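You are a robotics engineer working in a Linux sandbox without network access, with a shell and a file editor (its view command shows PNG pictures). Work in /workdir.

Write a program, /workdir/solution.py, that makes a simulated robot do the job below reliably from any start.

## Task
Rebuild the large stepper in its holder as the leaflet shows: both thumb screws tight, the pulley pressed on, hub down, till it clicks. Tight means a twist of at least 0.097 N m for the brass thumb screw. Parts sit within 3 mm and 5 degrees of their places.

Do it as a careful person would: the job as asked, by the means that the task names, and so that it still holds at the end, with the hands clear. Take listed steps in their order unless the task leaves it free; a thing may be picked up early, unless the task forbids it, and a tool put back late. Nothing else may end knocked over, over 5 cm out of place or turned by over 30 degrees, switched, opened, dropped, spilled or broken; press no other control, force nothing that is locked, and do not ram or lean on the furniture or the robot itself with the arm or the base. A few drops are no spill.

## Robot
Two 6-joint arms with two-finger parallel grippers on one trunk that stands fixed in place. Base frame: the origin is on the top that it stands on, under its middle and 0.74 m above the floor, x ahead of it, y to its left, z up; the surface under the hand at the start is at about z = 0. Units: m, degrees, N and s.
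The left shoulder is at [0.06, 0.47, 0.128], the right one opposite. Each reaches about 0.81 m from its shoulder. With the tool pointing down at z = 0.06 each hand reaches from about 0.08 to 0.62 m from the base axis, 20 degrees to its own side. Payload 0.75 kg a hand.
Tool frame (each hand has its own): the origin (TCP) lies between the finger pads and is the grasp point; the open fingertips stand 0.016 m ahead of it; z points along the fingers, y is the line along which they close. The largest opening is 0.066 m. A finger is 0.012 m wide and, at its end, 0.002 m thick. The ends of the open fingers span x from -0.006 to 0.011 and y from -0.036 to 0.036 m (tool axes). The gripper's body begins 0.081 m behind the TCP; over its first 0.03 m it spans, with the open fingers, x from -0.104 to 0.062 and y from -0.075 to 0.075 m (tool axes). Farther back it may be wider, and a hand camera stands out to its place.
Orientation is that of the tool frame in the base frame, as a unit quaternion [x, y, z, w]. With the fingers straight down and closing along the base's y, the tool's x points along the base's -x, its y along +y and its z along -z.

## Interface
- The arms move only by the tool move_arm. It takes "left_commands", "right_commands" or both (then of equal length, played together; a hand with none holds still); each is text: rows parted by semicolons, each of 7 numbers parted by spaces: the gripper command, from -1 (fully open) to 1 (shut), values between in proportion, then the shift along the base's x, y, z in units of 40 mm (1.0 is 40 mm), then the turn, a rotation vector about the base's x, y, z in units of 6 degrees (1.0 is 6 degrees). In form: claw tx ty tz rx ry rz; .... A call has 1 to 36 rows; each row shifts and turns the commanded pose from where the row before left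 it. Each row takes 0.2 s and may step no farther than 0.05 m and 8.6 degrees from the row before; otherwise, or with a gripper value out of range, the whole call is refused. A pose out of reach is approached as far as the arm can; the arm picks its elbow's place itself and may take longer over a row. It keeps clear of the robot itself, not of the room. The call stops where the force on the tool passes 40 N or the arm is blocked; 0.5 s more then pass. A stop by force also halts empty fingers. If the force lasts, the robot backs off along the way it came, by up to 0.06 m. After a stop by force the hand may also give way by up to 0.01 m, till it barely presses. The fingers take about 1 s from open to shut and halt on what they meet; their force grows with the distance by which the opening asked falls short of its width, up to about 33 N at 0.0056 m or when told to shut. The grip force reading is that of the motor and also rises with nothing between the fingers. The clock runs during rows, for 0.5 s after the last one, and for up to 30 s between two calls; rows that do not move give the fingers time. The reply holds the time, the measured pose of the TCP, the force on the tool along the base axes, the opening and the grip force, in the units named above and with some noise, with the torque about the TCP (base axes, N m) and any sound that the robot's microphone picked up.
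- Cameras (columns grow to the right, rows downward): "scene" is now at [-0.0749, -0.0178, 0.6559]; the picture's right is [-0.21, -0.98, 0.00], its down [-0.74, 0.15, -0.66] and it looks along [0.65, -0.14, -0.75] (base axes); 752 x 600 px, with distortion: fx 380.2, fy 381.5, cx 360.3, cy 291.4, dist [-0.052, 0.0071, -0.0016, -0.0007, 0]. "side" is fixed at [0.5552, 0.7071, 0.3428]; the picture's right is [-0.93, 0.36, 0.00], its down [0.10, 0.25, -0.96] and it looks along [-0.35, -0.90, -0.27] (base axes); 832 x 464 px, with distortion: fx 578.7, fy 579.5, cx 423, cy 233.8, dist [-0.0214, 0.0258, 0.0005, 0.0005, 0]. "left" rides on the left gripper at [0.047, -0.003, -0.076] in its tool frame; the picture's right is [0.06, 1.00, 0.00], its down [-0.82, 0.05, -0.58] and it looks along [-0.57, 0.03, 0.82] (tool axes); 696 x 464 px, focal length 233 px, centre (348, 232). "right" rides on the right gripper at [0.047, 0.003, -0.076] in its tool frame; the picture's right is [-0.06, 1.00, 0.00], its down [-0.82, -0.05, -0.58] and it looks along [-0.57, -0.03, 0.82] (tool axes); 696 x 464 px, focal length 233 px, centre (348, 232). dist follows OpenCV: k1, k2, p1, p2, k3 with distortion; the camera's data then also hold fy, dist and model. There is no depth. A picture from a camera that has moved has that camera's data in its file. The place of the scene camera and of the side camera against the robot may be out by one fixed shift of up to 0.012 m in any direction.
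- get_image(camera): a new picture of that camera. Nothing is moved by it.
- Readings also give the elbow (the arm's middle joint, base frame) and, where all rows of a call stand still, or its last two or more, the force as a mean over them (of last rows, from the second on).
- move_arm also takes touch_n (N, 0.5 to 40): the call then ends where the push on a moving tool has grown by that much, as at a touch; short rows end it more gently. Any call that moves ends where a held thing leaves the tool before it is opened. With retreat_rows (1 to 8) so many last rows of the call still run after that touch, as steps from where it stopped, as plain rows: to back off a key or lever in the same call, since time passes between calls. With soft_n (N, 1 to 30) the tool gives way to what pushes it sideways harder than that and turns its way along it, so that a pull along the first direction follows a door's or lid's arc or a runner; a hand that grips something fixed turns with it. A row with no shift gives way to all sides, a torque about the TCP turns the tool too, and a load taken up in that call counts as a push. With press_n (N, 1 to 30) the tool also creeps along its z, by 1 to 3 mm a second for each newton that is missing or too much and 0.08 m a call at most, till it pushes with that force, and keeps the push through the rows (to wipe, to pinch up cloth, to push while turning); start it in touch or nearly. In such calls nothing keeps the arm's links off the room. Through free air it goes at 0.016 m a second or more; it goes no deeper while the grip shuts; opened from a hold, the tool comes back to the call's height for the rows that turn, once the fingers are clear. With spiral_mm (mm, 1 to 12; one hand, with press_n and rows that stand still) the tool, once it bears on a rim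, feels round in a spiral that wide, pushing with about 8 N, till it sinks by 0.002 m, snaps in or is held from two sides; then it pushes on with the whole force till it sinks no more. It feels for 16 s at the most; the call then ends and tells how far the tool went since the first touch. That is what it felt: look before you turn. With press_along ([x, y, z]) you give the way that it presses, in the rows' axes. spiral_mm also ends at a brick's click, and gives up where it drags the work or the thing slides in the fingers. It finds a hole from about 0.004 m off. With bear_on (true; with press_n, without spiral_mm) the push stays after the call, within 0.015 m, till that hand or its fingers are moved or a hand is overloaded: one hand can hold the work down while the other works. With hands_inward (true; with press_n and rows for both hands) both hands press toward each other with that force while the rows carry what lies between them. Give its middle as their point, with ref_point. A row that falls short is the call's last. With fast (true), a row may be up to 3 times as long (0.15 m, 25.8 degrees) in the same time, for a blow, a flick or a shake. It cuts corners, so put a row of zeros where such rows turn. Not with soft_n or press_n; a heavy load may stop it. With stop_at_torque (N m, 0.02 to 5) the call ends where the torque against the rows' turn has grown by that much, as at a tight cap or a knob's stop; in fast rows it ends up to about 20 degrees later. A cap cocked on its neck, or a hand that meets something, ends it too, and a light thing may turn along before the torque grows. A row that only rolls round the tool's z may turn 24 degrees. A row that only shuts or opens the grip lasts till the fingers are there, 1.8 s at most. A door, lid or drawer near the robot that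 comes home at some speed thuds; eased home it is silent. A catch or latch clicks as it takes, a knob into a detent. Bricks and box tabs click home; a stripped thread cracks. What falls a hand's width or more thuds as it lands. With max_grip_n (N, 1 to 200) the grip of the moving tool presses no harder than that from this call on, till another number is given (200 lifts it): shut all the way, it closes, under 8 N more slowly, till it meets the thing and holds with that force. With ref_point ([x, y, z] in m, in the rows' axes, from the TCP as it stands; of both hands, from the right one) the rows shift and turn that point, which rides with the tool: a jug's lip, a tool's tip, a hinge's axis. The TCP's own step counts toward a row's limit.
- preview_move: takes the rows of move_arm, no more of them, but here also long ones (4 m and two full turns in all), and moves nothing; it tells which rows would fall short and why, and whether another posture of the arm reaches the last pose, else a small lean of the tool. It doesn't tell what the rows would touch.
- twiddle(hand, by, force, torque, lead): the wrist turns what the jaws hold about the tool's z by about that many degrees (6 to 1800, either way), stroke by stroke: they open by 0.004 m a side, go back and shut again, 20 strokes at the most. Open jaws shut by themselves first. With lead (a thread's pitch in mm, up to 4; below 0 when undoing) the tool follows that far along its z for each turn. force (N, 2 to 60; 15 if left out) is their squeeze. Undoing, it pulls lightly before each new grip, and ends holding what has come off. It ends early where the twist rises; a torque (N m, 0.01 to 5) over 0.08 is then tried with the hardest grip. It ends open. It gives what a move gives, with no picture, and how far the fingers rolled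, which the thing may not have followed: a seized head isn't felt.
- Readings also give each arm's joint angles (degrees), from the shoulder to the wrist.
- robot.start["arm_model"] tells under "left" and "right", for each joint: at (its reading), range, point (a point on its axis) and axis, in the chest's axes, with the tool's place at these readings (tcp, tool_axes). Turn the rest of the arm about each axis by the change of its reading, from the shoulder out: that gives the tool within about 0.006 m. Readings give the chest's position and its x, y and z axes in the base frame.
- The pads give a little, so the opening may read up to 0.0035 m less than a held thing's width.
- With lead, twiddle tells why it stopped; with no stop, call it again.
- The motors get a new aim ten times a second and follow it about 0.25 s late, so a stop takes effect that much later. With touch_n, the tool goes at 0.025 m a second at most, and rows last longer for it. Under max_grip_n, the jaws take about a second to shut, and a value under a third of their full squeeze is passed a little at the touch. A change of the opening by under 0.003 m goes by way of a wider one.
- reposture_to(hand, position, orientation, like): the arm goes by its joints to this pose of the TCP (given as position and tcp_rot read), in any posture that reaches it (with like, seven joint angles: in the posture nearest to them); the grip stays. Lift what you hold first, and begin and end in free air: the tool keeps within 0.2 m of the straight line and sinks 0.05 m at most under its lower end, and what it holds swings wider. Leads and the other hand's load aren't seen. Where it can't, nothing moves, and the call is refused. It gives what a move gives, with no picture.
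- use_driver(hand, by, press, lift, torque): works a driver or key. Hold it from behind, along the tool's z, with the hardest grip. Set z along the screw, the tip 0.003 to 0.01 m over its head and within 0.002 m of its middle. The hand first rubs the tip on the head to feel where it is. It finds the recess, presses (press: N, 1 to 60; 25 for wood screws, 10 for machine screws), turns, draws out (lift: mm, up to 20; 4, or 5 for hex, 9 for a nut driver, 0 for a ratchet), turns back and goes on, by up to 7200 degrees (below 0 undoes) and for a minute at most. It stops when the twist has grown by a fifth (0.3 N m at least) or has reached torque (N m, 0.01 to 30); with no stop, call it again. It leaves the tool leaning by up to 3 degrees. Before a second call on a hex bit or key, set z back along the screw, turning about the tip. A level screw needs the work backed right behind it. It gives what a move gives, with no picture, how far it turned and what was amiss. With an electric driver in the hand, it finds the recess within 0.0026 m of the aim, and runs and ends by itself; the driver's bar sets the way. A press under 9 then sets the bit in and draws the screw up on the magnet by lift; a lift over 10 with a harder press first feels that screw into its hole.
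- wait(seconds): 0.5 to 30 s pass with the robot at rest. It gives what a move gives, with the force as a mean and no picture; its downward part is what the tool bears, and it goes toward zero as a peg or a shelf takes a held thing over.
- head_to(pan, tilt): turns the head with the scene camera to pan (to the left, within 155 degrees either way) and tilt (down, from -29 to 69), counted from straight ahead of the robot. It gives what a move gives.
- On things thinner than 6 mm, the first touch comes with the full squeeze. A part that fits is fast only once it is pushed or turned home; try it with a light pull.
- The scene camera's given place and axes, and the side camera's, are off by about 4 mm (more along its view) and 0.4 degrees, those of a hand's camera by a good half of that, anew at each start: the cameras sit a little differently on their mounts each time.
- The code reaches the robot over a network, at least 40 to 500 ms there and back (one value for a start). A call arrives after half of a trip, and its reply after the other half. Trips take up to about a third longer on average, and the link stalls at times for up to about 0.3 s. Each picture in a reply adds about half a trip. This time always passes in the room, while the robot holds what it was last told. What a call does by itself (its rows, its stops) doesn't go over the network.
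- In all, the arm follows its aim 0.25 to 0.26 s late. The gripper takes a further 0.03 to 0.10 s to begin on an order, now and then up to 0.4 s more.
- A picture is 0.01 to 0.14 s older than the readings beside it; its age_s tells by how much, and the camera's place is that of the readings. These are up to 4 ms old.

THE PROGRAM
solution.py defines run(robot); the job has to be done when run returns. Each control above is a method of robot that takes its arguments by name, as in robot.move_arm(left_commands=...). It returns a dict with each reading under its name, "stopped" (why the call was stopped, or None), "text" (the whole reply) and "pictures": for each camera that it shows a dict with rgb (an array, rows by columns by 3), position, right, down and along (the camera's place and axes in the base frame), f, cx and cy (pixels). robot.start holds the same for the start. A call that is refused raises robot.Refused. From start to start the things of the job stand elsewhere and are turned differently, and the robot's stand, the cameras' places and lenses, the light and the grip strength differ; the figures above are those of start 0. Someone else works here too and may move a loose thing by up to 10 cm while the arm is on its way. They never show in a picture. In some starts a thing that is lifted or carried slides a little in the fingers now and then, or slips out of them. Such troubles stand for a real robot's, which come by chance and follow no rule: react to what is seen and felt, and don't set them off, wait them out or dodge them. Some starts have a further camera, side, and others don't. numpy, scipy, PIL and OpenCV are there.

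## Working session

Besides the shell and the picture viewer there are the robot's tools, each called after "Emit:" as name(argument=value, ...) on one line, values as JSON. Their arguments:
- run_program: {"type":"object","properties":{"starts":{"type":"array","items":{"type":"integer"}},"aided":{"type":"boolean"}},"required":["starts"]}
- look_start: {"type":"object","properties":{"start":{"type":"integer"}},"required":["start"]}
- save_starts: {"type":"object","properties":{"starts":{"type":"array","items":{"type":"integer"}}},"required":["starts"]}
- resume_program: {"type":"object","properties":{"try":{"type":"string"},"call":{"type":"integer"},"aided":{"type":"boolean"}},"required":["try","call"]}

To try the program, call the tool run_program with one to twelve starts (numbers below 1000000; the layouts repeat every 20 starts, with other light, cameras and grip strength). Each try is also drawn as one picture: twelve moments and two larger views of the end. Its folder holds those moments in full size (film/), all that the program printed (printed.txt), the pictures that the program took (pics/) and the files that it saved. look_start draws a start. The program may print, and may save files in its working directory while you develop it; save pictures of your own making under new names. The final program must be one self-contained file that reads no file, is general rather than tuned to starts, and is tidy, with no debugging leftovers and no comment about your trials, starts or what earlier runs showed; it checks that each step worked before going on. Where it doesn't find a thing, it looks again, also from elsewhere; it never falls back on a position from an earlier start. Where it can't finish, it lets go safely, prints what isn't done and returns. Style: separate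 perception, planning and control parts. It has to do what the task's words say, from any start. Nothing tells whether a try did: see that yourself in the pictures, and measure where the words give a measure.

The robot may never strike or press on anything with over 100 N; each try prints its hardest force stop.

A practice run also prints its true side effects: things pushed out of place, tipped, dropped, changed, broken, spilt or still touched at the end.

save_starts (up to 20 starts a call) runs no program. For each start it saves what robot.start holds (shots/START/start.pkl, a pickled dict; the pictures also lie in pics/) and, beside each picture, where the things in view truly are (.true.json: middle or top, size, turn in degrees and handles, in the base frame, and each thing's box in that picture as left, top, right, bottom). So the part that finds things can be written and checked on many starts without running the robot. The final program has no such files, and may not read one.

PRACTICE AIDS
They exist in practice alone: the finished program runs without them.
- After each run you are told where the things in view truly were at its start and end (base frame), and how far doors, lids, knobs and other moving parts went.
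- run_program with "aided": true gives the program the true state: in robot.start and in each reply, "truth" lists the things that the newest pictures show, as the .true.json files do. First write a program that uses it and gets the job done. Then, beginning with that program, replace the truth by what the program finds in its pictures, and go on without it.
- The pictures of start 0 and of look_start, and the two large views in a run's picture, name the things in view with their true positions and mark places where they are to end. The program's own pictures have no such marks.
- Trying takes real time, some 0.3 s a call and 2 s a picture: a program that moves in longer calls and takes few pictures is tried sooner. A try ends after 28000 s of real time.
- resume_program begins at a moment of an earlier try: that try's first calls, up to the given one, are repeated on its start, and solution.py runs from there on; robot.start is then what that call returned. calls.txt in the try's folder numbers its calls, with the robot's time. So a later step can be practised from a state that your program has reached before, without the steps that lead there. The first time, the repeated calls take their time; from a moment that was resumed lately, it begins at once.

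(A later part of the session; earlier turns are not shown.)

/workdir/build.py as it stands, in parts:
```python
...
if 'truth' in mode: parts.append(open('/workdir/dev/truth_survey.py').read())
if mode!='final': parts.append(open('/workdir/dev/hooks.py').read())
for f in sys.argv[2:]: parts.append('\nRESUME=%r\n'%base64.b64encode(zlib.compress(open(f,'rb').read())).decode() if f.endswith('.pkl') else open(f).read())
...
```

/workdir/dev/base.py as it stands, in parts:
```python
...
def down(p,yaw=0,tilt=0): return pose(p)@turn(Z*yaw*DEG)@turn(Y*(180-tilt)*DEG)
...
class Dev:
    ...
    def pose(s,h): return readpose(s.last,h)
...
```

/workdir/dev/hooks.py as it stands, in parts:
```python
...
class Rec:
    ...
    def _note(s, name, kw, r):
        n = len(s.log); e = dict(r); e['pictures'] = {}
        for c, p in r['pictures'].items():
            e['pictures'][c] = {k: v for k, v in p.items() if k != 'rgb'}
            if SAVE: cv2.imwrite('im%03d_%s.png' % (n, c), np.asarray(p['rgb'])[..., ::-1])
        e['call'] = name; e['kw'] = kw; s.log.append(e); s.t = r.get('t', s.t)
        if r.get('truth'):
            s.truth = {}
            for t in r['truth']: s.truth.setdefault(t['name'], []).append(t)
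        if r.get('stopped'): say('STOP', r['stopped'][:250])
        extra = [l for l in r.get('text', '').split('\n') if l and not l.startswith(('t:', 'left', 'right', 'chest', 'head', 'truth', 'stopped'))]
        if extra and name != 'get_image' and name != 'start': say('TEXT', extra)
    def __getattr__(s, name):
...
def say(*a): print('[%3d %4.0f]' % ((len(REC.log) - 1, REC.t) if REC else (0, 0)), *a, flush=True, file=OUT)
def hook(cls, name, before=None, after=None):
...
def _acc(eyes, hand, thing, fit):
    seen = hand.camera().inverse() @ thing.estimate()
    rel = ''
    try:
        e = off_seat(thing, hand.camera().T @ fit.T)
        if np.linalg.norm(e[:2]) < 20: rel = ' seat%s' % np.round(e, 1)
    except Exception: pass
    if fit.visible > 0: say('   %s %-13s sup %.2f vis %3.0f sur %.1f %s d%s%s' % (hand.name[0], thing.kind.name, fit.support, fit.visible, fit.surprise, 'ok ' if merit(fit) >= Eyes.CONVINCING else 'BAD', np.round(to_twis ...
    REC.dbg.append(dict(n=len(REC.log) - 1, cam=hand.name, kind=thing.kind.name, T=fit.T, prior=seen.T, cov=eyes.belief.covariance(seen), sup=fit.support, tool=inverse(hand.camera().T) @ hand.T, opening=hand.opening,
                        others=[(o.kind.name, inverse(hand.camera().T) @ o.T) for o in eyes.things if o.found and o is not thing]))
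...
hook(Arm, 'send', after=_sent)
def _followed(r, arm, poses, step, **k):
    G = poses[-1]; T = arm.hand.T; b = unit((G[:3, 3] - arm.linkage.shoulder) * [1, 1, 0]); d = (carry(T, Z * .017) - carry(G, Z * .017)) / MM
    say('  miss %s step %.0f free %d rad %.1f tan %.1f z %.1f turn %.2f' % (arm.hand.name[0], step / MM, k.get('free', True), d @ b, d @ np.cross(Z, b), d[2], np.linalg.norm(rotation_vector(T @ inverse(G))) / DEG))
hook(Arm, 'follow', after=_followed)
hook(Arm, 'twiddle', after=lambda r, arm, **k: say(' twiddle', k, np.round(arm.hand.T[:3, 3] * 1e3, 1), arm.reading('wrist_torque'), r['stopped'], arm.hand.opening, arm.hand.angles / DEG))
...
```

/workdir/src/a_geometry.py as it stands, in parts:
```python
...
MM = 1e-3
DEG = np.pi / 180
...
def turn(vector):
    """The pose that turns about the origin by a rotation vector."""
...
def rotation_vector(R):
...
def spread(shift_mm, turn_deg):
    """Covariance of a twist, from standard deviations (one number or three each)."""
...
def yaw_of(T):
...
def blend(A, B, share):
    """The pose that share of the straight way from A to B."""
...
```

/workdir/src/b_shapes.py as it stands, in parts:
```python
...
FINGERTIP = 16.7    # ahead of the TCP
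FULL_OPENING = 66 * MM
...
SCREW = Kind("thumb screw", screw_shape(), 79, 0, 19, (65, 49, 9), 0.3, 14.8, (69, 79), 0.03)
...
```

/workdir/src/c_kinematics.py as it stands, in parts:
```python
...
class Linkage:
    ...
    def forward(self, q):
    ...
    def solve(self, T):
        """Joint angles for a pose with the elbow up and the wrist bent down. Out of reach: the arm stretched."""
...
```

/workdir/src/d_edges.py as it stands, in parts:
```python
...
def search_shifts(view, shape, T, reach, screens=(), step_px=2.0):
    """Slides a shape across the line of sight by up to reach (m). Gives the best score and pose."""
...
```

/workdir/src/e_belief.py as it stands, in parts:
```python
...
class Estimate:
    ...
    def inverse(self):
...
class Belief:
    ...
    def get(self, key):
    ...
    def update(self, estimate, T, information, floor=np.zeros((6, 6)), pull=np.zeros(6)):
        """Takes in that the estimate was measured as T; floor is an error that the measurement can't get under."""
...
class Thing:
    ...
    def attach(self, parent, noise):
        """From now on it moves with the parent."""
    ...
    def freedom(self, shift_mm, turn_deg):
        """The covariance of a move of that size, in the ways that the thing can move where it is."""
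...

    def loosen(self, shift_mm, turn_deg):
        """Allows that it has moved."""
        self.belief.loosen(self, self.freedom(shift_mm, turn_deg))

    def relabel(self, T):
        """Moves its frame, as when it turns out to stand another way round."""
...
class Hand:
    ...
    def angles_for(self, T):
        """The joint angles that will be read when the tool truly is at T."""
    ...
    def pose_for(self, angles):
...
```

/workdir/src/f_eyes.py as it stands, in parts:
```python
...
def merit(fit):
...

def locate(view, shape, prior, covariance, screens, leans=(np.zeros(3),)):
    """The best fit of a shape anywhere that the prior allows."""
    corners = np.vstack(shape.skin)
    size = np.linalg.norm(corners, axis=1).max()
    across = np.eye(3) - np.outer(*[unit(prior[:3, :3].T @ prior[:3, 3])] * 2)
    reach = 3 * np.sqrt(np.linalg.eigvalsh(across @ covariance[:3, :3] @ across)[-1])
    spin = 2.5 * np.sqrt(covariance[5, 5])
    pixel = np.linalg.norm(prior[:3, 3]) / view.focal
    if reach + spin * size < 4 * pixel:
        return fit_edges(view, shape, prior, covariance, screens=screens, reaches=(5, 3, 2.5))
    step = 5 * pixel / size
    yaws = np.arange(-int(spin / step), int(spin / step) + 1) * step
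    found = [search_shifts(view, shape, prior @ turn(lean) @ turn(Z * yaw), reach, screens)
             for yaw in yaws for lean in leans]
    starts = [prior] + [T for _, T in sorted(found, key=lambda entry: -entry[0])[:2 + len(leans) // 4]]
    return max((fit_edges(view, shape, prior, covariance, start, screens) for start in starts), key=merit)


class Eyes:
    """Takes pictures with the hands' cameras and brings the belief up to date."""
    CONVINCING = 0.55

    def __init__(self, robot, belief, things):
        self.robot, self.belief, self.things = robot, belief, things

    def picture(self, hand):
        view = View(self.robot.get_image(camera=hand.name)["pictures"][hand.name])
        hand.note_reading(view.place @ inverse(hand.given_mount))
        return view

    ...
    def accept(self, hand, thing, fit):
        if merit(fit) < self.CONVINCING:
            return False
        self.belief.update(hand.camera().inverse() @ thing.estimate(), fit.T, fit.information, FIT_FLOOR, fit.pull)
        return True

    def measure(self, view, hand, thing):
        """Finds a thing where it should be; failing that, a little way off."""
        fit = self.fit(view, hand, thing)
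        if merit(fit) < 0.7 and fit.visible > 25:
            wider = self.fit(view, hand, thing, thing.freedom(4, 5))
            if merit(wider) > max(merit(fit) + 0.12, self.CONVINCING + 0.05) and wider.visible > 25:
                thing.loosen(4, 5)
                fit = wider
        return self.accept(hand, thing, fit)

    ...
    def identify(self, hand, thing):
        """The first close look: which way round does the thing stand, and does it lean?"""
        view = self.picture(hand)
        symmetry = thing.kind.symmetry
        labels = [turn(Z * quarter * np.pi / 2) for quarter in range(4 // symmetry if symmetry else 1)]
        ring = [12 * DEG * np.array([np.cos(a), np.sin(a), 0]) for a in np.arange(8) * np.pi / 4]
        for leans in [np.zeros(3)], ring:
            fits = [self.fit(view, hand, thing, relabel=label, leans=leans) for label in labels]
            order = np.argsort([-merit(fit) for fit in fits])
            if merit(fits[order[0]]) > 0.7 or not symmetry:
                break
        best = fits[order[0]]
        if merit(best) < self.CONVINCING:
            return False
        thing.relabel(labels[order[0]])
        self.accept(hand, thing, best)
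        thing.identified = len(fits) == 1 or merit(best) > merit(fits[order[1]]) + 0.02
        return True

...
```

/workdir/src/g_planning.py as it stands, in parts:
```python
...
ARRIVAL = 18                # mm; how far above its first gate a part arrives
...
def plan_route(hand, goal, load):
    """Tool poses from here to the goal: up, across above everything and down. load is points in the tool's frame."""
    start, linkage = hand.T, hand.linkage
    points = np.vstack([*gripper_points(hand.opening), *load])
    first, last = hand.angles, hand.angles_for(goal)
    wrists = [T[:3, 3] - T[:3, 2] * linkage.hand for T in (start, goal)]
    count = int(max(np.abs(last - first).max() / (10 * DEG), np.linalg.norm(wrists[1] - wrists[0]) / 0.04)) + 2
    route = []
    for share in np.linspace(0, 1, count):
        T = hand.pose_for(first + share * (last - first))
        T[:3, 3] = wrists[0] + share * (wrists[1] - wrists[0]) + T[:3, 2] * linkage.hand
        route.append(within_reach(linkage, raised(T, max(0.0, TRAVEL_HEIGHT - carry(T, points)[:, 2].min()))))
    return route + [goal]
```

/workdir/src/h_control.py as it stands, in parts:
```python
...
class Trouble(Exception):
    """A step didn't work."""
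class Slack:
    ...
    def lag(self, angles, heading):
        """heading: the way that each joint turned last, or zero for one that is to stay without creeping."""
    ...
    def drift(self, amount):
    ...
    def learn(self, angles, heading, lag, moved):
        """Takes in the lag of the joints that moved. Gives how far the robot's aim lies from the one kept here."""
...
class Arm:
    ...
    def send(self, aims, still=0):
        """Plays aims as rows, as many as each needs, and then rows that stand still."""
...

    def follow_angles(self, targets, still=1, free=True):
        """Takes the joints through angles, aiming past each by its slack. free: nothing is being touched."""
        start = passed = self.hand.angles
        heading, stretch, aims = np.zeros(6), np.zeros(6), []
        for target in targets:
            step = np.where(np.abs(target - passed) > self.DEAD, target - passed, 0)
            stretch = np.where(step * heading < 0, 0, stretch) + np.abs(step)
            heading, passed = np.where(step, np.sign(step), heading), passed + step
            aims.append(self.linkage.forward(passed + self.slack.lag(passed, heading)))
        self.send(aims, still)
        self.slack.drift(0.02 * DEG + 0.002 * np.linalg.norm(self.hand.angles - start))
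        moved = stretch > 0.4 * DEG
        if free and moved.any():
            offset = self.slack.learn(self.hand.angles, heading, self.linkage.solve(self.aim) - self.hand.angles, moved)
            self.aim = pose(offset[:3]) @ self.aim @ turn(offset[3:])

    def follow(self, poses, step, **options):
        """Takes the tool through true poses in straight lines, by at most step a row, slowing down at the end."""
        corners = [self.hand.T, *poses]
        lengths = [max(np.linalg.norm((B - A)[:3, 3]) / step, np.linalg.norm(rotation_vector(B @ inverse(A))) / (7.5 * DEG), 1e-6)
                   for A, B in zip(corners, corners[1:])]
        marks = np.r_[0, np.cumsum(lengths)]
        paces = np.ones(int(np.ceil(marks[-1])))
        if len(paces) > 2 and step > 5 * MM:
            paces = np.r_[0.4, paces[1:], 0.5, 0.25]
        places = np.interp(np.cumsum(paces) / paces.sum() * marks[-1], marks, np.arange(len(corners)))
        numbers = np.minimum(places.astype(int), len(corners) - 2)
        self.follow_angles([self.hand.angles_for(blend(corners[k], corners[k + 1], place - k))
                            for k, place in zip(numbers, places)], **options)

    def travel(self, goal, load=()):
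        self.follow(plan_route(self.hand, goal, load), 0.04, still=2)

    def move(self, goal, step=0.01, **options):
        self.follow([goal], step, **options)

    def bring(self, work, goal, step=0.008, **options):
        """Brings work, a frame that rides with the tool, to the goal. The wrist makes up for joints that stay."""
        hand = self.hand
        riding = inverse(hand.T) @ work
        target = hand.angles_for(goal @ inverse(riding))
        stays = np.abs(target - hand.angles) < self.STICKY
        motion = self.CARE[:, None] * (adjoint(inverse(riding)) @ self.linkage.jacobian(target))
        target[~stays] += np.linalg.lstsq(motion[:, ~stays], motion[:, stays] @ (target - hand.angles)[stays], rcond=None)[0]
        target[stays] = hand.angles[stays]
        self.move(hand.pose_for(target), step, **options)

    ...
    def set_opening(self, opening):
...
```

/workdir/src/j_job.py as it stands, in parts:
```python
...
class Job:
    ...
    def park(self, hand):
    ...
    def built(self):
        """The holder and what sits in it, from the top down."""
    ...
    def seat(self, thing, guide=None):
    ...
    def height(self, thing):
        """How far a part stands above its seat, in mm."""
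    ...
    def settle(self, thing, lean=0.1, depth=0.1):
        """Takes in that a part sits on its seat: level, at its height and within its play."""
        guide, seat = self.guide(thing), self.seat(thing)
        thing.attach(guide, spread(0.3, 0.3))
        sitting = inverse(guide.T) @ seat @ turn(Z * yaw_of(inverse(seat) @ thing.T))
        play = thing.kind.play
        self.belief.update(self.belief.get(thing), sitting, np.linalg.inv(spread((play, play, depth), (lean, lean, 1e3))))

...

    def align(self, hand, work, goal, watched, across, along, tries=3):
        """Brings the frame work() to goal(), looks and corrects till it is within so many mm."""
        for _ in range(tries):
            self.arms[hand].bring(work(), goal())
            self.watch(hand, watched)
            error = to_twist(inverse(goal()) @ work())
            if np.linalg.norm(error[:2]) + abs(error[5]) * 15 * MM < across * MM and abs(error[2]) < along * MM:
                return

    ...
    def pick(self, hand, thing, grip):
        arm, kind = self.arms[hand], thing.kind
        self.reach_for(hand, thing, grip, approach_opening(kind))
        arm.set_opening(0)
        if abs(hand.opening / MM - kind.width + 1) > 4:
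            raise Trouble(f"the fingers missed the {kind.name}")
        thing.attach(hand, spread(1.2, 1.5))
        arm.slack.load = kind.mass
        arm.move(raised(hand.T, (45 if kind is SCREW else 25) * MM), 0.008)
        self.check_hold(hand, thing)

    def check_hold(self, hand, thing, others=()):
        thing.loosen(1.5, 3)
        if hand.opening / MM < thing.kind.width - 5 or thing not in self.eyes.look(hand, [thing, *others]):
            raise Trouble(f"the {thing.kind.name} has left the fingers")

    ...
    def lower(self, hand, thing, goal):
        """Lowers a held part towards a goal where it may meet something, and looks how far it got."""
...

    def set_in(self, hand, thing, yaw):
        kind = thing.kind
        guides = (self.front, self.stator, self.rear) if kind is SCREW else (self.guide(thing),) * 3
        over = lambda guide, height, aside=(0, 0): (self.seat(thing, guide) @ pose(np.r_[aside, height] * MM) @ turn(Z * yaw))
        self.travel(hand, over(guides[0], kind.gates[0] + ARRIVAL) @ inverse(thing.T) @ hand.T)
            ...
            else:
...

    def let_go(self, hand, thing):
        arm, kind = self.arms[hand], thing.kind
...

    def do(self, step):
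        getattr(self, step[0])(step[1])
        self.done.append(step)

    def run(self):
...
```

```bash
cd /workdir && python3 - <<'E'
import re
def sub(f,a,b,c=1):
    s=open(f).read(); assert s.count(a)>=1,(f,a); open(f,'w').write(s.replace(a,b) if c==0 else s.replace(a,b,c))
# ---- eyes
f='src/f_eyes.py'
sub(f,'def locate(view, shape, prior, covariance, screens, leans=(np.zeros(3),)):\n    """The best fit of a shape anywhere that the prior allows."""',
 'def locate(view, shape, prior, covariance, screens, moves=(np.eye(4),)):\n    """The best fit of a shape anywhere that the prior allows; moves are leans or slides to search from."""')
sub(f,'''    found = [search_shifts(view, shape, prior @ turn(lean) @ turn(Z * yaw), reach, screens)
             for yaw in yaws for lean in leans]
    starts = [prior] + [T for _, T in sorted(found, key=lambda entry: -entry[0])[:2 + len(leans) // 4]]''',
'''    found = [search_shifts(view, shape, prior @ move @ turn(Z * yaw), reach, screens) for yaw in yaws for move in moves]
    starts = [prior] + [T for _, T in sorted(found, key=lambda entry: -entry[0])[:2 + len(moves) // 4]]''')
sub(f,'    CONVINCING = 0.55\n','    CONVINCING = 0.55       # the merit of a fit that is believed anywhere\n    PASSABLE = 0.45         # and of one that is believed where the thing was expected\n')
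sub(f,'''        if merit(fit) < self.CONVINCING:
            return False
        self.belief.update(hand''','''        if merit(fit) < (self.PASSABLE if fit.visible > 40 else self.CONVINCING):
            return False
        self.belief.update(hand''')
sub(f,'''            wider = self.fit(view, hand, thing, thing.freedom(4, 5))
            if merit(wider) > max(merit(fit) + 0.12, self.CONVINCING + 0.05) and wider.visible > 25:
                thing.loosen(4, 5)
                fit = wider''','''            doubt, moves = ((10, 10), thing.slides()) if thing.held else ((4, 5), [np.eye(4)])
            wider = self.fit(view, hand, thing, thing.freedom(*doubt), moves=moves)
            if merit(wider) > max(merit(fit) + 0.1, self.CONVINCING) and wider.visible > 25:
                thing.loosen(*doubt)
                fit = wider''')
sub(f,'''        ring = [12 * DEG * np.array([np.cos(a), np.sin(a), 0]) for a in np.arange(8) * np.pi / 4]
        for leans in [np.zeros(3)], ring:
            fits = [self.fit(view, hand, thing, relabel=label, leans=leans) for label in labels]''','''        leans = [turn(12 * DEG * np.array([np.cos(a), np.sin(a), 0])) for a in np.arange(8) * np.pi / 4]
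        for moves in [np.eye(4)], leans:
            fits = [self.fit(view, hand, thing, relabel=label, moves=moves) for label in labels]''')
f='src/e_belief.py'
sub(f,'''    def loosen(self, shift_mm, turn_deg):
        """Allows that it has moved."""''','''    def slides(self):
        """Moves, in its own frame, that a held thing may have made: down, and round the line between the fingertips."""
        T, tips = self.T, self.parent.T @ pose(Z * FINGERTIP * MM)
        return [inverse(T) @ pose(-Z * drop * MM) @ tips @ turn(Y * swung * DEG) @ inverse(tips) @ T
                for drop in (0, 4, 8, 13, 18, 24) for swung in (0, -9, 9)]

    def loosen(self, shift_mm, turn_deg):
        """Allows that it has moved."""''')
# ---- control
f='src/h_control.py'
s=open(f).read()
a=s.index('    def follow_angles('); b=s.index('    def bring(')
s=s[:a]+'''    def follow_angles(self, targets, still=1, free=True):
        """Takes the joints through angles, aiming past each by its slack. free: nothing is being touched."""
        start = passed = self.hand.angles
        heading, stretch, doubled, aims = np.zeros(6), np.zeros(6), np.zeros(6, bool), []
        for target in targets:
            step = np.where(np.abs(target - passed) > self.DEAD, target - passed, 0)
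            back = step * heading < 0
            stretch, doubled = np.where(back, 0, stretch) + np.abs(step), doubled | back
            heading, passed = np.where(step, np.sign(step), heading), passed + step
            aims.append(self.linkage.forward(passed + self.slack.lag(passed, heading)))
        self.send(aims, still)
        self.slack.drift(0.02 * DEG + 0.002 * np.linalg.norm(self.hand.angles - start))
        moved = stretch > np.where(doubled, 2.0, 0.4) * DEG
        if free and moved.any():
            offset = self.slack.learn(self.hand.angles, heading, self.linkage.solve(self.aim) - self.hand.angles, moved)
            self.aim = pose(offset[:3]) @ self.aim @ turn(offset[3:])

    def paced(self, corners, step):
        """Joint angles along straight lines through true poses, at most step apart and closer at the ends."""
        lengths = [max(np.linalg.norm((B - A)[:3, 3]) / step, np.linalg.norm(rotation_vector(B @ inverse(A))) / (7.5 * DEG), 1e-6)
                   for A, B in zip(corners, corners[1:])]
        marks = np.r_[0, np.cumsum(lengths)]
        paces = np.ones(int(np.ceil(marks[-1])))
        if len(paces) > 2 and step > 5 * MM:
            paces = np.r_[0.4, paces[1:], 0.5, 0.25]
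        places = np.interp(np.cumsum(paces) / paces.sum() * marks[-1], marks, np.arange(len(corners)))
        numbers = np.minimum(places.astype(int), len(corners) - 2)
        return [self.hand.angles_for(blend(corners[k], corners[k + 1], place - k)) for k, place in zip(numbers, places)]

    def travel(self, goal, load=()):
        """Up, across and down, with a pause before each change of way so that the joints catch up."""
        route = plan_route(self.hand, goal, load)
        up, across = self.paced([self.hand.T, route[0]], 0.025), self.paced(route, 0.04)
        self.follow_angles(up + across + across[-1:] * 2 + self.paced([route[-1], goal], 0.025), still=2)

    def move(self, goal, step=0.01, **options):
        self.follow_angles(self.paced([self.hand.T, goal], step), **options)

'''+s[b:]
open(f,'w').write(s)
f='src/g_planning.py'
sub(f,'"""Tool poses from here to the goal: up, across above everything and down. load is points in the tool\'s frame."""','"""Tool poses from over here to over the goal, above everything. load is points in the tool\'s frame."""')
sub(f,'return route + [goal]','return route')
# ---- job
f='src/j_job.py'
sub(f,'''        thing.attach(guide, spread(0.3, 0.3))
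''','''        thing.attach(guide, spread(0.3, 0.3))
        yaw = yaw_of(inverse(seat) @ thing.T)
        thing.relabel(turn(-Z * (np.round(yaw / np.pi) * np.pi if thing.kind.symmetry else yaw)))
''')
sub(f,'''        if hand.opening / MM < thing.kind.width - 5 or thing not in''','''        if hand.opening < 3 * MM or thing not in''')
s=open(f).read()
a=s.index('    def set_in('); b=s.index('    def let_go(')
s=s[:a]+'''    def pass_gate(self, hand, thing, gate, over):
        """Pecks at an opening till a held part has entered it; over(height, aside) gives poses on its axis."""
        inside = lambda: self.height(thing) < max(gate - 2.5, 1.3)
        for peck in range(self.PECKS):
            aside = 0.7 * (peck > 1) * np.array([np.cos(2.4 * peck), np.sin(2.4 * peck)])
            if peck or gate == thing.kind.gates[0]:
                self.align(hand, lambda: thing.T, lambda: over(gate + 5, aside), [thing, *self.built()], 1.3, 3.5, inside)
            elif self.height(thing) > gate + 9:
                self.lower(hand, thing, over(gate + 4))
            if not inside():
                self.lower(hand, thing, over(gate - 6, aside))
            if inside():
                return True
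        return False

    def set_in(self, hand, thing, yaw):
        kind = thing.kind
        guides = (self.front, self.stator, self.rear) if kind is SCREW else (self.guide(thing),) * 3
        over = lambda guide, height, aside=(0, 0): (self.seat(thing, guide) @ pose(np.r_[aside, height] * MM) @ turn(Z * yaw))
        self.travel(hand, over(guides[0], kind.gates[0] + ARRIVAL) @ inverse(thing.T) @ hand.T)
        self.check_hold(hand, thing, self.built())
        for gate, guide in zip(kind.gates, guides):
            if kind is SCREW and gate == kind.gates[-1]:
                self.lower(hand, thing, over(guide, gate + 4))
                self.lower(hand, thing, over(guide, gate - 8))
            elif not self.pass_gate(hand, thing, gate, lambda *place: over(guide, *place)):
                raise Trouble(f"the {kind.name} doesn't go in")
        if self.height(thing) > 1 and kind is not SCREW:
            self.lower(hand, thing, over(guides[-1], -5))

'''+s[b:]
s=s.replace('''watched, across, along, tries=3):
        """Brings the frame work() to goal(), looks and corrects till it is within so many mm."""
        for _ in range(tries):''','''watched, across, along, enough=lambda: False):
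        """Brings the frame work() to goal(), looks and corrects till it is within so many mm."""
        for _ in range(3):
            if enough():
                return''')
# temporary recovery
s=s.replace('''    def do(self, step):
        getattr(self, step[0])(step[1])
        self.done.append(step)
''','''    def recover(self):
        for hand, arm in self.arms.items():
            for thing in self.things:
                if thing.parent is hand:
                    thing.attach(None, spread(5, 5))
                    arm.slack.load = 0.0
            if arm.claw > 0:
                arm.set_opening(FULL_OPENING)
            self.park(hand)
        self.survey.update()

    def do(self, step):
        for _ in range(2):
            try:
                getattr(self, step[0])(step[1])
                return self.done.append(step)
            except Trouble:
                self.recover()
        raise Trouble(f"{step[0]} {step[1].kind.name}")
''')
s=s.replace('''        self.check_hold(hand, thing)

''','''        self.check_hold(hand, thing)
        if np.linalg.norm((inverse(thing.T) @ hand.T - grip)[:3, 3]) > 12 * MM:
            raise Trouble(f"the {kind.name} has slipped")

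''')
open(f,'w').write(s)
f='dev/hooks.py'
sub(f,"def _followed(r, arm, poses, step, **k):\n    G = poses[-1];","def _followed(r, arm, targets, still=1, **k):\n    step = still * MM; G = arm.hand.pose_for(targets[-1]);")
sub(f,"hook(Arm, 'follow', after=_followed)","hook(Arm, 'follow_angles', after=_followed)")
sub(f,"'ok ' if merit(fit) >= Eyes.CONVINCING else 'BAD'","'ok ' if merit(fit) >= Eyes.CONVINCING else 'meh' if merit(fit) >= Eyes.PASSABLE and fit.visible > 40 else 'BAD'")
sub(f,"if extra and name != 'get_image' and name != 'start': say('TEXT', extra)","extra += [l for l in r.get('text', '').split('\\n') if l.startswith(('left ', 'right ')) and 'joints allow' not in l]\n        if extra and name != 'get_image' and name != 'start': say('TEXT', extra)")
E
python3 build.py truth
```

```text
built truth 1609 lines
```

Emit:
run_program(starts=[14,1,8,2,4,15], aided=true)

```text
start 14: the program ran to its end; ended at 484 s after 264 calls; force stops 0; side effects: none; picture: runs/011_start14/film.png
truly, at the start (base frame, m): motor holder middle [0.34, 0.045, 0.009], turned -94.0 degrees; rear end cap middle [0.225, 0.244, 0.018], turned -113.0 degrees; wound stator middle [0.376, 0.176, 0.029], turned -173.0 degrees; toothed rotor middle [0.369, -0.063, 0.052], turned -51.0 degrees; front end cap middle [0.141, 0.011, 0.01], turned -3.0 degrees; brass thumb screw middle [0.366, -0.18, 0.049], turned -85.0 degrees; brass thumb screw middle [0.306, -0.185, 0.049], turned -85.0 degrees; blue belt pulley middle [0.271, -0.219, 0.018], turned 132.0 degrees; large stepper parts board middle [0.318, 0.24, 0.005], turned -95.0 degrees; large stepper leaflet middle [0.577, 0.057, 0.133], turned -88.0 degrees; large stepper parts board middle [0.297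, -0.134, 0.022], turned -85.0 degrees
truly, at the end (base frame, m): motor holder middle [0.34, 0.046, 0.009], turned -94.0 degrees; rear end cap middle [0.336, 0.046, 0.021], turned -94.0 degrees; wound stator middle [0.34, 0.046, 0.048], turned 86.0 degrees; toothed rotor middle [0.34, 0.046, 0.064], turned -48.0 degrees; front end cap middle [0.34, 0.046, 0.076], turned 79.0 degrees; brass thumb screw middle [0.217, 0.09, 0.005], turned -105.0 degrees; brass thumb screw middle [0.306, -0.185, 0.049], turned -85.0 degrees; blue belt pulley middle [0.27, -0.219, 0.018], turned 132.0 degrees; large stepper parts board middle [0.318, 0.24, 0.005], turned -95.0 degrees; large stepper parts board middle [0.296, -0.134, 0.022], turned -85.0 degrees; orange t-shirt middle [0.303, 0.592, 0.048], its own corners (two of the hem, then the upper outer ends) [[0.397, 0.601, 0.008], [0.293, 0.573, 0.006], [0.384, 0.721, 0.016], [0.372, 0.533, 0.005]], the middle of its top edge [0.193, 0.625, 0.009], 12% lying open; large stepper leaflet middle [0.577, 0.057, 0.133], turned -88.0 degrees; white laundry basket middle [0.405, 0.615, 0.043], turned -90.0 degrees; green t-shirt middle [0.511, 0.621, 0.05], its own corners (two of the hem, then the upper outer ends) [[0.413, 0.664, 0.006], [0.445, 0.645, 0.005], [0.414, 0.581, 0.034], [0.415, 0.596, 0.008]], the middle of its top edge [0.57, 0.6, 0.082], 13% lying open
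Not done: install thumb screw
END steps 4 calls 265 robot 484 s real 1277 s cpu 197 s

start 1: the program ran to its end; ended at 384 s after 243 calls; force stops 0; side effects: none; picture: runs/011_start1/film.png
truly, at the start (base frame, m): motor holder middle [0.312, 0.061, 0.009], turned 86.0 degrees; rear end cap middle [0.437, 0.262, 0.018], turned -108.0 degrees; wound stator middle [0.444, 0.177, 0.029], turned 173.0 degrees; toothed rotor middle [0.487, 0.031, 0.043], turned -172.0 degrees; front end cap middle [0.255, -0.222, 0.019], turned -155.0 degrees; brass thumb screw middle [0.4, -0.211, 0.049], turned -97.0 degrees; brass thumb screw middle [0.34, -0.204, 0.049], turned -97.0 degrees; blue belt pulley middle [0.418, 0.088, 0.009], turned -172.0 degrees; large stepper parts board middle [0.341, -0.152, 0.022], turned -97.0 degrees; large stepper parts board middle [0.37, 0.246, 0.005], turned -99.0 degrees; large stepper leaflet middle [0.63, 0.05, 0.133], turned -90.0 degrees
truly, at the end (base frame, m): motor holder middle [0.312, 0.061, 0.009], turned 86.0 degrees; rear end cap middle [0.315, 0.061, 0.021], turned 86.0 degrees; wound stator middle [0.312, 0.062, 0.048], turned 85.0 degrees; toothed rotor middle [0.312, 0.061, 0.064], turned 175.0 degrees; front end cap middle [0.312, 0.061, 0.076], turned -95.0 degrees; brass thumb screw middle [0.292, 0.084, 0.066], turned -4.0 degrees; brass thumb screw middle [0.327, -0.007, 0.017], turned 16.0 degrees; blue belt pulley middle [0.418, 0.088, 0.009], turned -172.0 degrees; large stepper parts board middle [0.37, 0.246, 0.005], turned -99.0 degrees; large stepper parts board middle [0.34, -0.152, 0.022], turned -97.0 degrees; orange t-shirt middle [0.353, 0.592, 0.048], its own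 corners (two of the hem, then the upper outer ends) [[0.447, 0.601, 0.008], [0.343, 0.573, 0.006], [0.434, 0.721, 0.016], [0.422, 0.533, 0.005]], the middle of its top edge [0.243, 0.625, 0.009], 12% lying open; white laundry basket middle [0.455, 0.615, 0.043], turned -90.0 degrees; large stepper leaflet middle [0.63, 0.05, 0.133], turned -90.0 degrees; green t-shirt middle [0.561, 0.621, 0.05], its own corners (two of the hem, then the upper outer ends) [[0.463, 0.664, 0.006], [0.495, 0.645, 0.005], [0.464, 0.581, 0.034], [0.465, 0.596, 0.008]], the middle of its top edge [0.62, 0.6, 0.082], 13% lying open
Not done: install thumb screw
END steps 5 calls 244 robot 384 s real 751 s cpu 69 s

start 8: the program ran to its end; ended at 494 s after 278 calls; force stops 0; side effects: none; picture: runs/011_start8/film.png
truly, at the start (base frame, m): motor holder middle [0.392, 0.042, 0.009], turned -86.0 degrees; rear end cap middle [0.228, 0.01, 0.009], turned -179.0 degrees; wound stator middle [0.422, 0.256, 0.029], turned -114.0 degrees; toothed rotor middle [0.324, -0.257, 0.043], turned 86.0 degrees; front end cap middle [0.473, -0.285, 0.01], turned 56.0 degrees; brass thumb screw middle [0.42, -0.182, 0.049], turned -90.0 degrees; brass thumb screw middle [0.36, -0.182, 0.049], turned -90.0 degrees; blue belt pulley middle [0.449, -0.099, 0.018], turned -133.0 degrees; large stepper parts board middle [0.355, -0.13, 0.022], turned -90.0 degrees; large stepper parts board middle [0.34, 0.225, 0.005], turned -82.0 degrees; large stepper leaflet middle [0.619, 0.091, 0.133], turned -94.0 degrees
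truly, at the end (base frame, m): motor holder middle [0.392, 0.042, 0.009], turned -86.0 degrees; rear end cap middle [0.389, 0.042, 0.021], turned -86.0 degrees; wound stator middle [0.392, 0.042, 0.048], turned -86.0 degrees; toothed rotor middle [0.392, 0.042, 0.064], turned 152.0 degrees; front end cap middle [0.392, 0.043, 0.076], turned 97.0 degrees; brass thumb screw middle [0.471, -0.094, 0.005], turned 161.0 degrees; brass thumb screw middle [0.36, -0.182, 0.049], turned -90.0 degrees; blue belt pulley middle [0.449, -0.099, 0.018], turned -133.0 degrees; large stepper parts board middle [0.34, 0.225, 0.005], turned -82.0 degrees; large stepper parts board middle [0.355, -0.13, 0.022], turned -90.0 degrees; orange t-shirt middle [0.353, 0.592, 0.048], its own corners (two of the hem, then the upper outer ends) [[0.447, 0.601, 0.008], [0.343, 0.573, 0.006], [0.434, 0.721, 0.016], [0.422, 0.533, 0.005]], the middle of its top edge [0.243, 0.625, 0.009], 12% lying open; large stepper leaflet middle [0.619, 0.091, 0.133], turned -94.0 degrees; white laundry basket middle [0.455, 0.615, 0.043], turned -90.0 degrees; green t-shirt middle [0.561, 0.621, 0.05], its own corners (two of the hem, then the upper outer ends) [[0.463, 0.664, 0.006], [0.495, 0.645, 0.005], [0.464, 0.581, 0.034], [0.465, 0.596, 0.008]], the middle of its top edge [0.62, 0.6, 0.082], 13% lying open
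Not done: install thumb screw
END steps 4 calls 279 robot 494 s real 1244 s cpu 177 s

start 2: the program ran to its end; ended at 1002 s after 386 calls; force stops 0; side effects: none; picture: runs/011_start2/film.png
truly, at the start (base frame, m): motor holder middle [0.278, 0.045, 0.009], turned 160.0 degrees; rear end cap middle [0.476, 0.255, 0.015], turned 92.0 degrees; wound stator middle [0.196, 0.273, 0.02], turned -12.0 degrees; toothed rotor middle [0.259, -0.166, 0.052], turned 153.0 degrees; front end cap middle [0.263, -0.081, 0.019], turned -80.0 degrees; brass thumb screw middle [0.42, -0.182, 0.049], turned -90.0 degrees; brass thumb screw middle [0.36, -0.182, 0.049], turned -90.0 degrees; blue belt pulley middle [0.36, -0.116, 0.018], turned 53.0 degrees; large stepper parts board middle [0.355, 0.23, 0.005], turned -90.0 degrees; large stepper parts board middle [0.355, -0.13, 0.022], turned -90.0 degrees; large stepper leaflet middle [0.591, -0.03, 0.133], turned -95.0 degrees; orange t-shirt middle [0.353, 0.592, 0.048], its own corners (two of the hem, then the upper outer ends) [[0.447, 0.601, 0.008], [0.343, 0.573, 0.006], [0.434, 0.721, 0.016], [0.422, 0.533, 0.005]], the middle of its top edge [0.243, 0.625, 0.009], 12% lying open
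truly, at the end (base frame, m): motor holder middle [0.278, 0.045, 0.009], turned 160.0 degrees; rear end cap middle [0.279, 0.048, 0.021], turned 160.0 degrees; wound stator middle [0.278, 0.045, 0.048], turned -20.0 degrees; toothed rotor middle [0.278, 0.045, 0.064], turned 169.0 degrees; front end cap middle [0.278, 0.045, 0.076], turned -20.0 degrees; brass thumb screw middle [0.25, 0.032, 0.065], turned -166.0 degrees; brass thumb screw middle [0.305, 0.058, 0.065], turned 177.0 degrees; blue belt pulley middle [0.278, 0.045, 0.097], turned 53.0 degrees; large stepper parts board middle [0.355, 0.23, 0.005], turned -90.0 degrees; large stepper parts board middle [0.354, -0.13, 0.022], turned -90.0 degrees; orange t-shirt middle [0.353, 0.592, 0.048], its own corners (two of the hem, then the upper outer ends) [[0.447, 0.601, 0.008], [0.343, 0.573, 0.006], [0.434, 0.721, 0.016], [0.422, 0.533, 0.005]], the middle of its top edge [0.243, 0.625, 0.009], 12% lying open; large stepper leaflet middle [0.591, -0.03, 0.133], turned -95.0 degrees; white laundry basket middle [0.455, 0.615, 0.043], turned -90.0 degrees; green t-shirt middle [0.561, 0.621, 0.05], its own corners (two of the hem, then the upper outer ends) [[0.463, 0.664, 0.006], [0.495, 0.645, 0.005], [0.464, 0.581, 0.034], [0.465, 0.596, 0.008]], the middle of its top edge [0.62, 0.6, 0.082], 13% lying open
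Not done: install pulley
END steps 8 calls 387 robot 1002 s real 1526 s cpu 111 s

start 4: the program ran to its end; ended at 514 s after 278 calls; force stops 0; side effects: none; picture: runs/011_start4/film.png
truly, at the start (base frame, m): motor holder middle [0.377, 0.051, 0.009], turned -95.0 degrees; rear end cap middle [0.267, 0.093, 0.009], turned -175.0 degrees; wound stator middle [0.436, 0.324, 0.028], turned -47.0 degrees; toothed rotor middle [0.306, 0.242, 0.052], turned -176.0 degrees; front end cap middle [0.305, -0.093, 0.019], turned -67.0 degrees; brass thumb screw middle [0.444, -0.202, 0.049], turned -101.0 degrees; brass thumb screw middle [0.385, -0.191, 0.049], turned -101.0 degrees; blue belt pulley middle [0.24, -0.019, 0.009], turned -149.0 degrees; large stepper parts board middle [0.39, -0.139, 0.022], turned -101.0 degrees; large stepper parts board middle [0.353, 0.239, 0.005], turned -94.0 degrees; large stepper leaflet middle [0.625, 0.025, 0.133], turned -90.0 degrees
truly, at the end (base frame, m): motor holder middle [0.377, 0.051, 0.009], turned -95.0 degrees; rear end cap middle [0.374, 0.051, 0.021], turned -94.0 degrees; wound stator middle [0.377, 0.05, 0.048], turned -93.0 degrees; toothed rotor middle [0.377, 0.051, 0.064], turned -178.0 degrees; front end cap middle [0.377, 0.051, 0.076], turned -93.0 degrees; brass thumb screw middle [0.397, 0.028, 0.066], turned -34.0 degrees; brass thumb screw middle [0.357, 0.073, 0.066], turned -61.0 degrees; blue belt pulley middle [0.24, -0.019, 0.009], turned -149.0 degrees; large stepper parts board middle [0.353, 0.239, 0.005], turned -94.0 degrees; large stepper parts board middle [0.389, -0.139, 0.022], turned -101.0 degrees; orange t-shirt middle [0.353, 0.592, 0.048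], its own corners (two of the hem, then the upper outer ends) [[0.447, 0.601, 0.008], [0.343, 0.573, 0.006], [0.434, 0.721, 0.016], [0.422, 0.533, 0.005]], the middle of its top edge [0.243, 0.625, 0.009], 12% lying open; white laundry basket middle [0.455, 0.615, 0.043], turned -90.0 degrees; large stepper leaflet middle [0.625, 0.025, 0.133], turned -90.0 degrees; green t-shirt middle [0.561, 0.621, 0.05], its own corners (two of the hem, then the upper outer ends) [[0.463, 0.664, 0.006], [0.495, 0.645, 0.005], [0.464, 0.581, 0.034], [0.465, 0.596, 0.008]], the middle of its top edge [0.62, 0.6, 0.082], 13% lying open
Not done: tighten thumb screw
END steps 6 calls 279 robot 514 s real 1046 s cpu 198 s

start 15: the program ran to its end; ended at 1141 s after 391 calls; force stops 0; side effects: none; picture: runs/011_start15/film.png
truly, at the start (base frame, m): motor holder middle [0.228, 0.035, 0.009], turned 12.0 degrees; rear end cap middle [0.351, 0.317, 0.017], turned 152.0 degrees; wound stator middle [0.383, 0.161, 0.029], turned -59.0 degrees; toothed rotor middle [0.244, -0.158, 0.052], turned 96.0 degrees; front end cap middle [0.409, 0.047, 0.01], turned 134.0 degrees; brass thumb screw middle [0.384, -0.187, 0.049], turned -78.0 degrees; brass thumb screw middle [0.326, -0.2, 0.049], turned -78.0 degrees; blue belt pulley middle [0.216, 0.137, 0.009], turned 163.0 degrees; large stepper parts board middle [0.313, 0.23, 0.005], turned -97.0 degrees; large stepper leaflet middle [0.58, 0.05, 0.133], turned -90.0 degrees; large stepper parts board middle [0.309, -0.151, 0.022], turned -78.0 degrees
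truly, at the end (base frame, m): motor holder middle [0.228, 0.035, 0.009], turned 12.0 degrees; rear end cap middle [0.228, 0.032, 0.021], turned 12.0 degrees; wound stator middle [0.228, 0.035, 0.048], turned -168.0 degrees; toothed rotor middle [0.228, 0.035, 0.064], turned 116.0 degrees; front end cap middle [0.228, 0.034, 0.076], turned -168.0 degrees; brass thumb screw middle [0.244, 0.06, 0.064], turned -102.0 degrees; brass thumb screw middle [0.211, 0.009, 0.064], turned -23.0 degrees; blue belt pulley middle [0.228, 0.035, 0.097], turned -167.0 degrees; large stepper parts board middle [0.313, 0.23, 0.005], turned -97.0 degrees; large stepper parts board middle [0.309, -0.151, 0.022], turned -78.0 degrees; orange t-shirt middle [0.303, 0.592, 0.048], its own corners (two of the hem, then the upper outer ends) [[0.397, 0.601, 0.008], [0.293, 0.573, 0.006], [0.384, 0.721, 0.016], [0.372, 0.533, 0.005]], the middle of its top edge [0.193, 0.625, 0.009], 12% lying open; large stepper leaflet middle [0.58, 0.05, 0.133], turned -90.0 degrees; white laundry basket middle [0.405, 0.615, 0.043], turned -90.0 degrees; green t-shirt middle [0.511, 0.621, 0.05], its own corners (two of the hem, then the upper outer ends) [[0.413, 0.664, 0.006], [0.445, 0.645, 0.005], [0.414, 0.581, 0.034], [0.415, 0.596, 0.008]], the middle of its top edge [0.57, 0.6, 0.082], 13% lying open
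END steps 9 calls 392 robot 1141 s real 1800 s cpu 90 s
```

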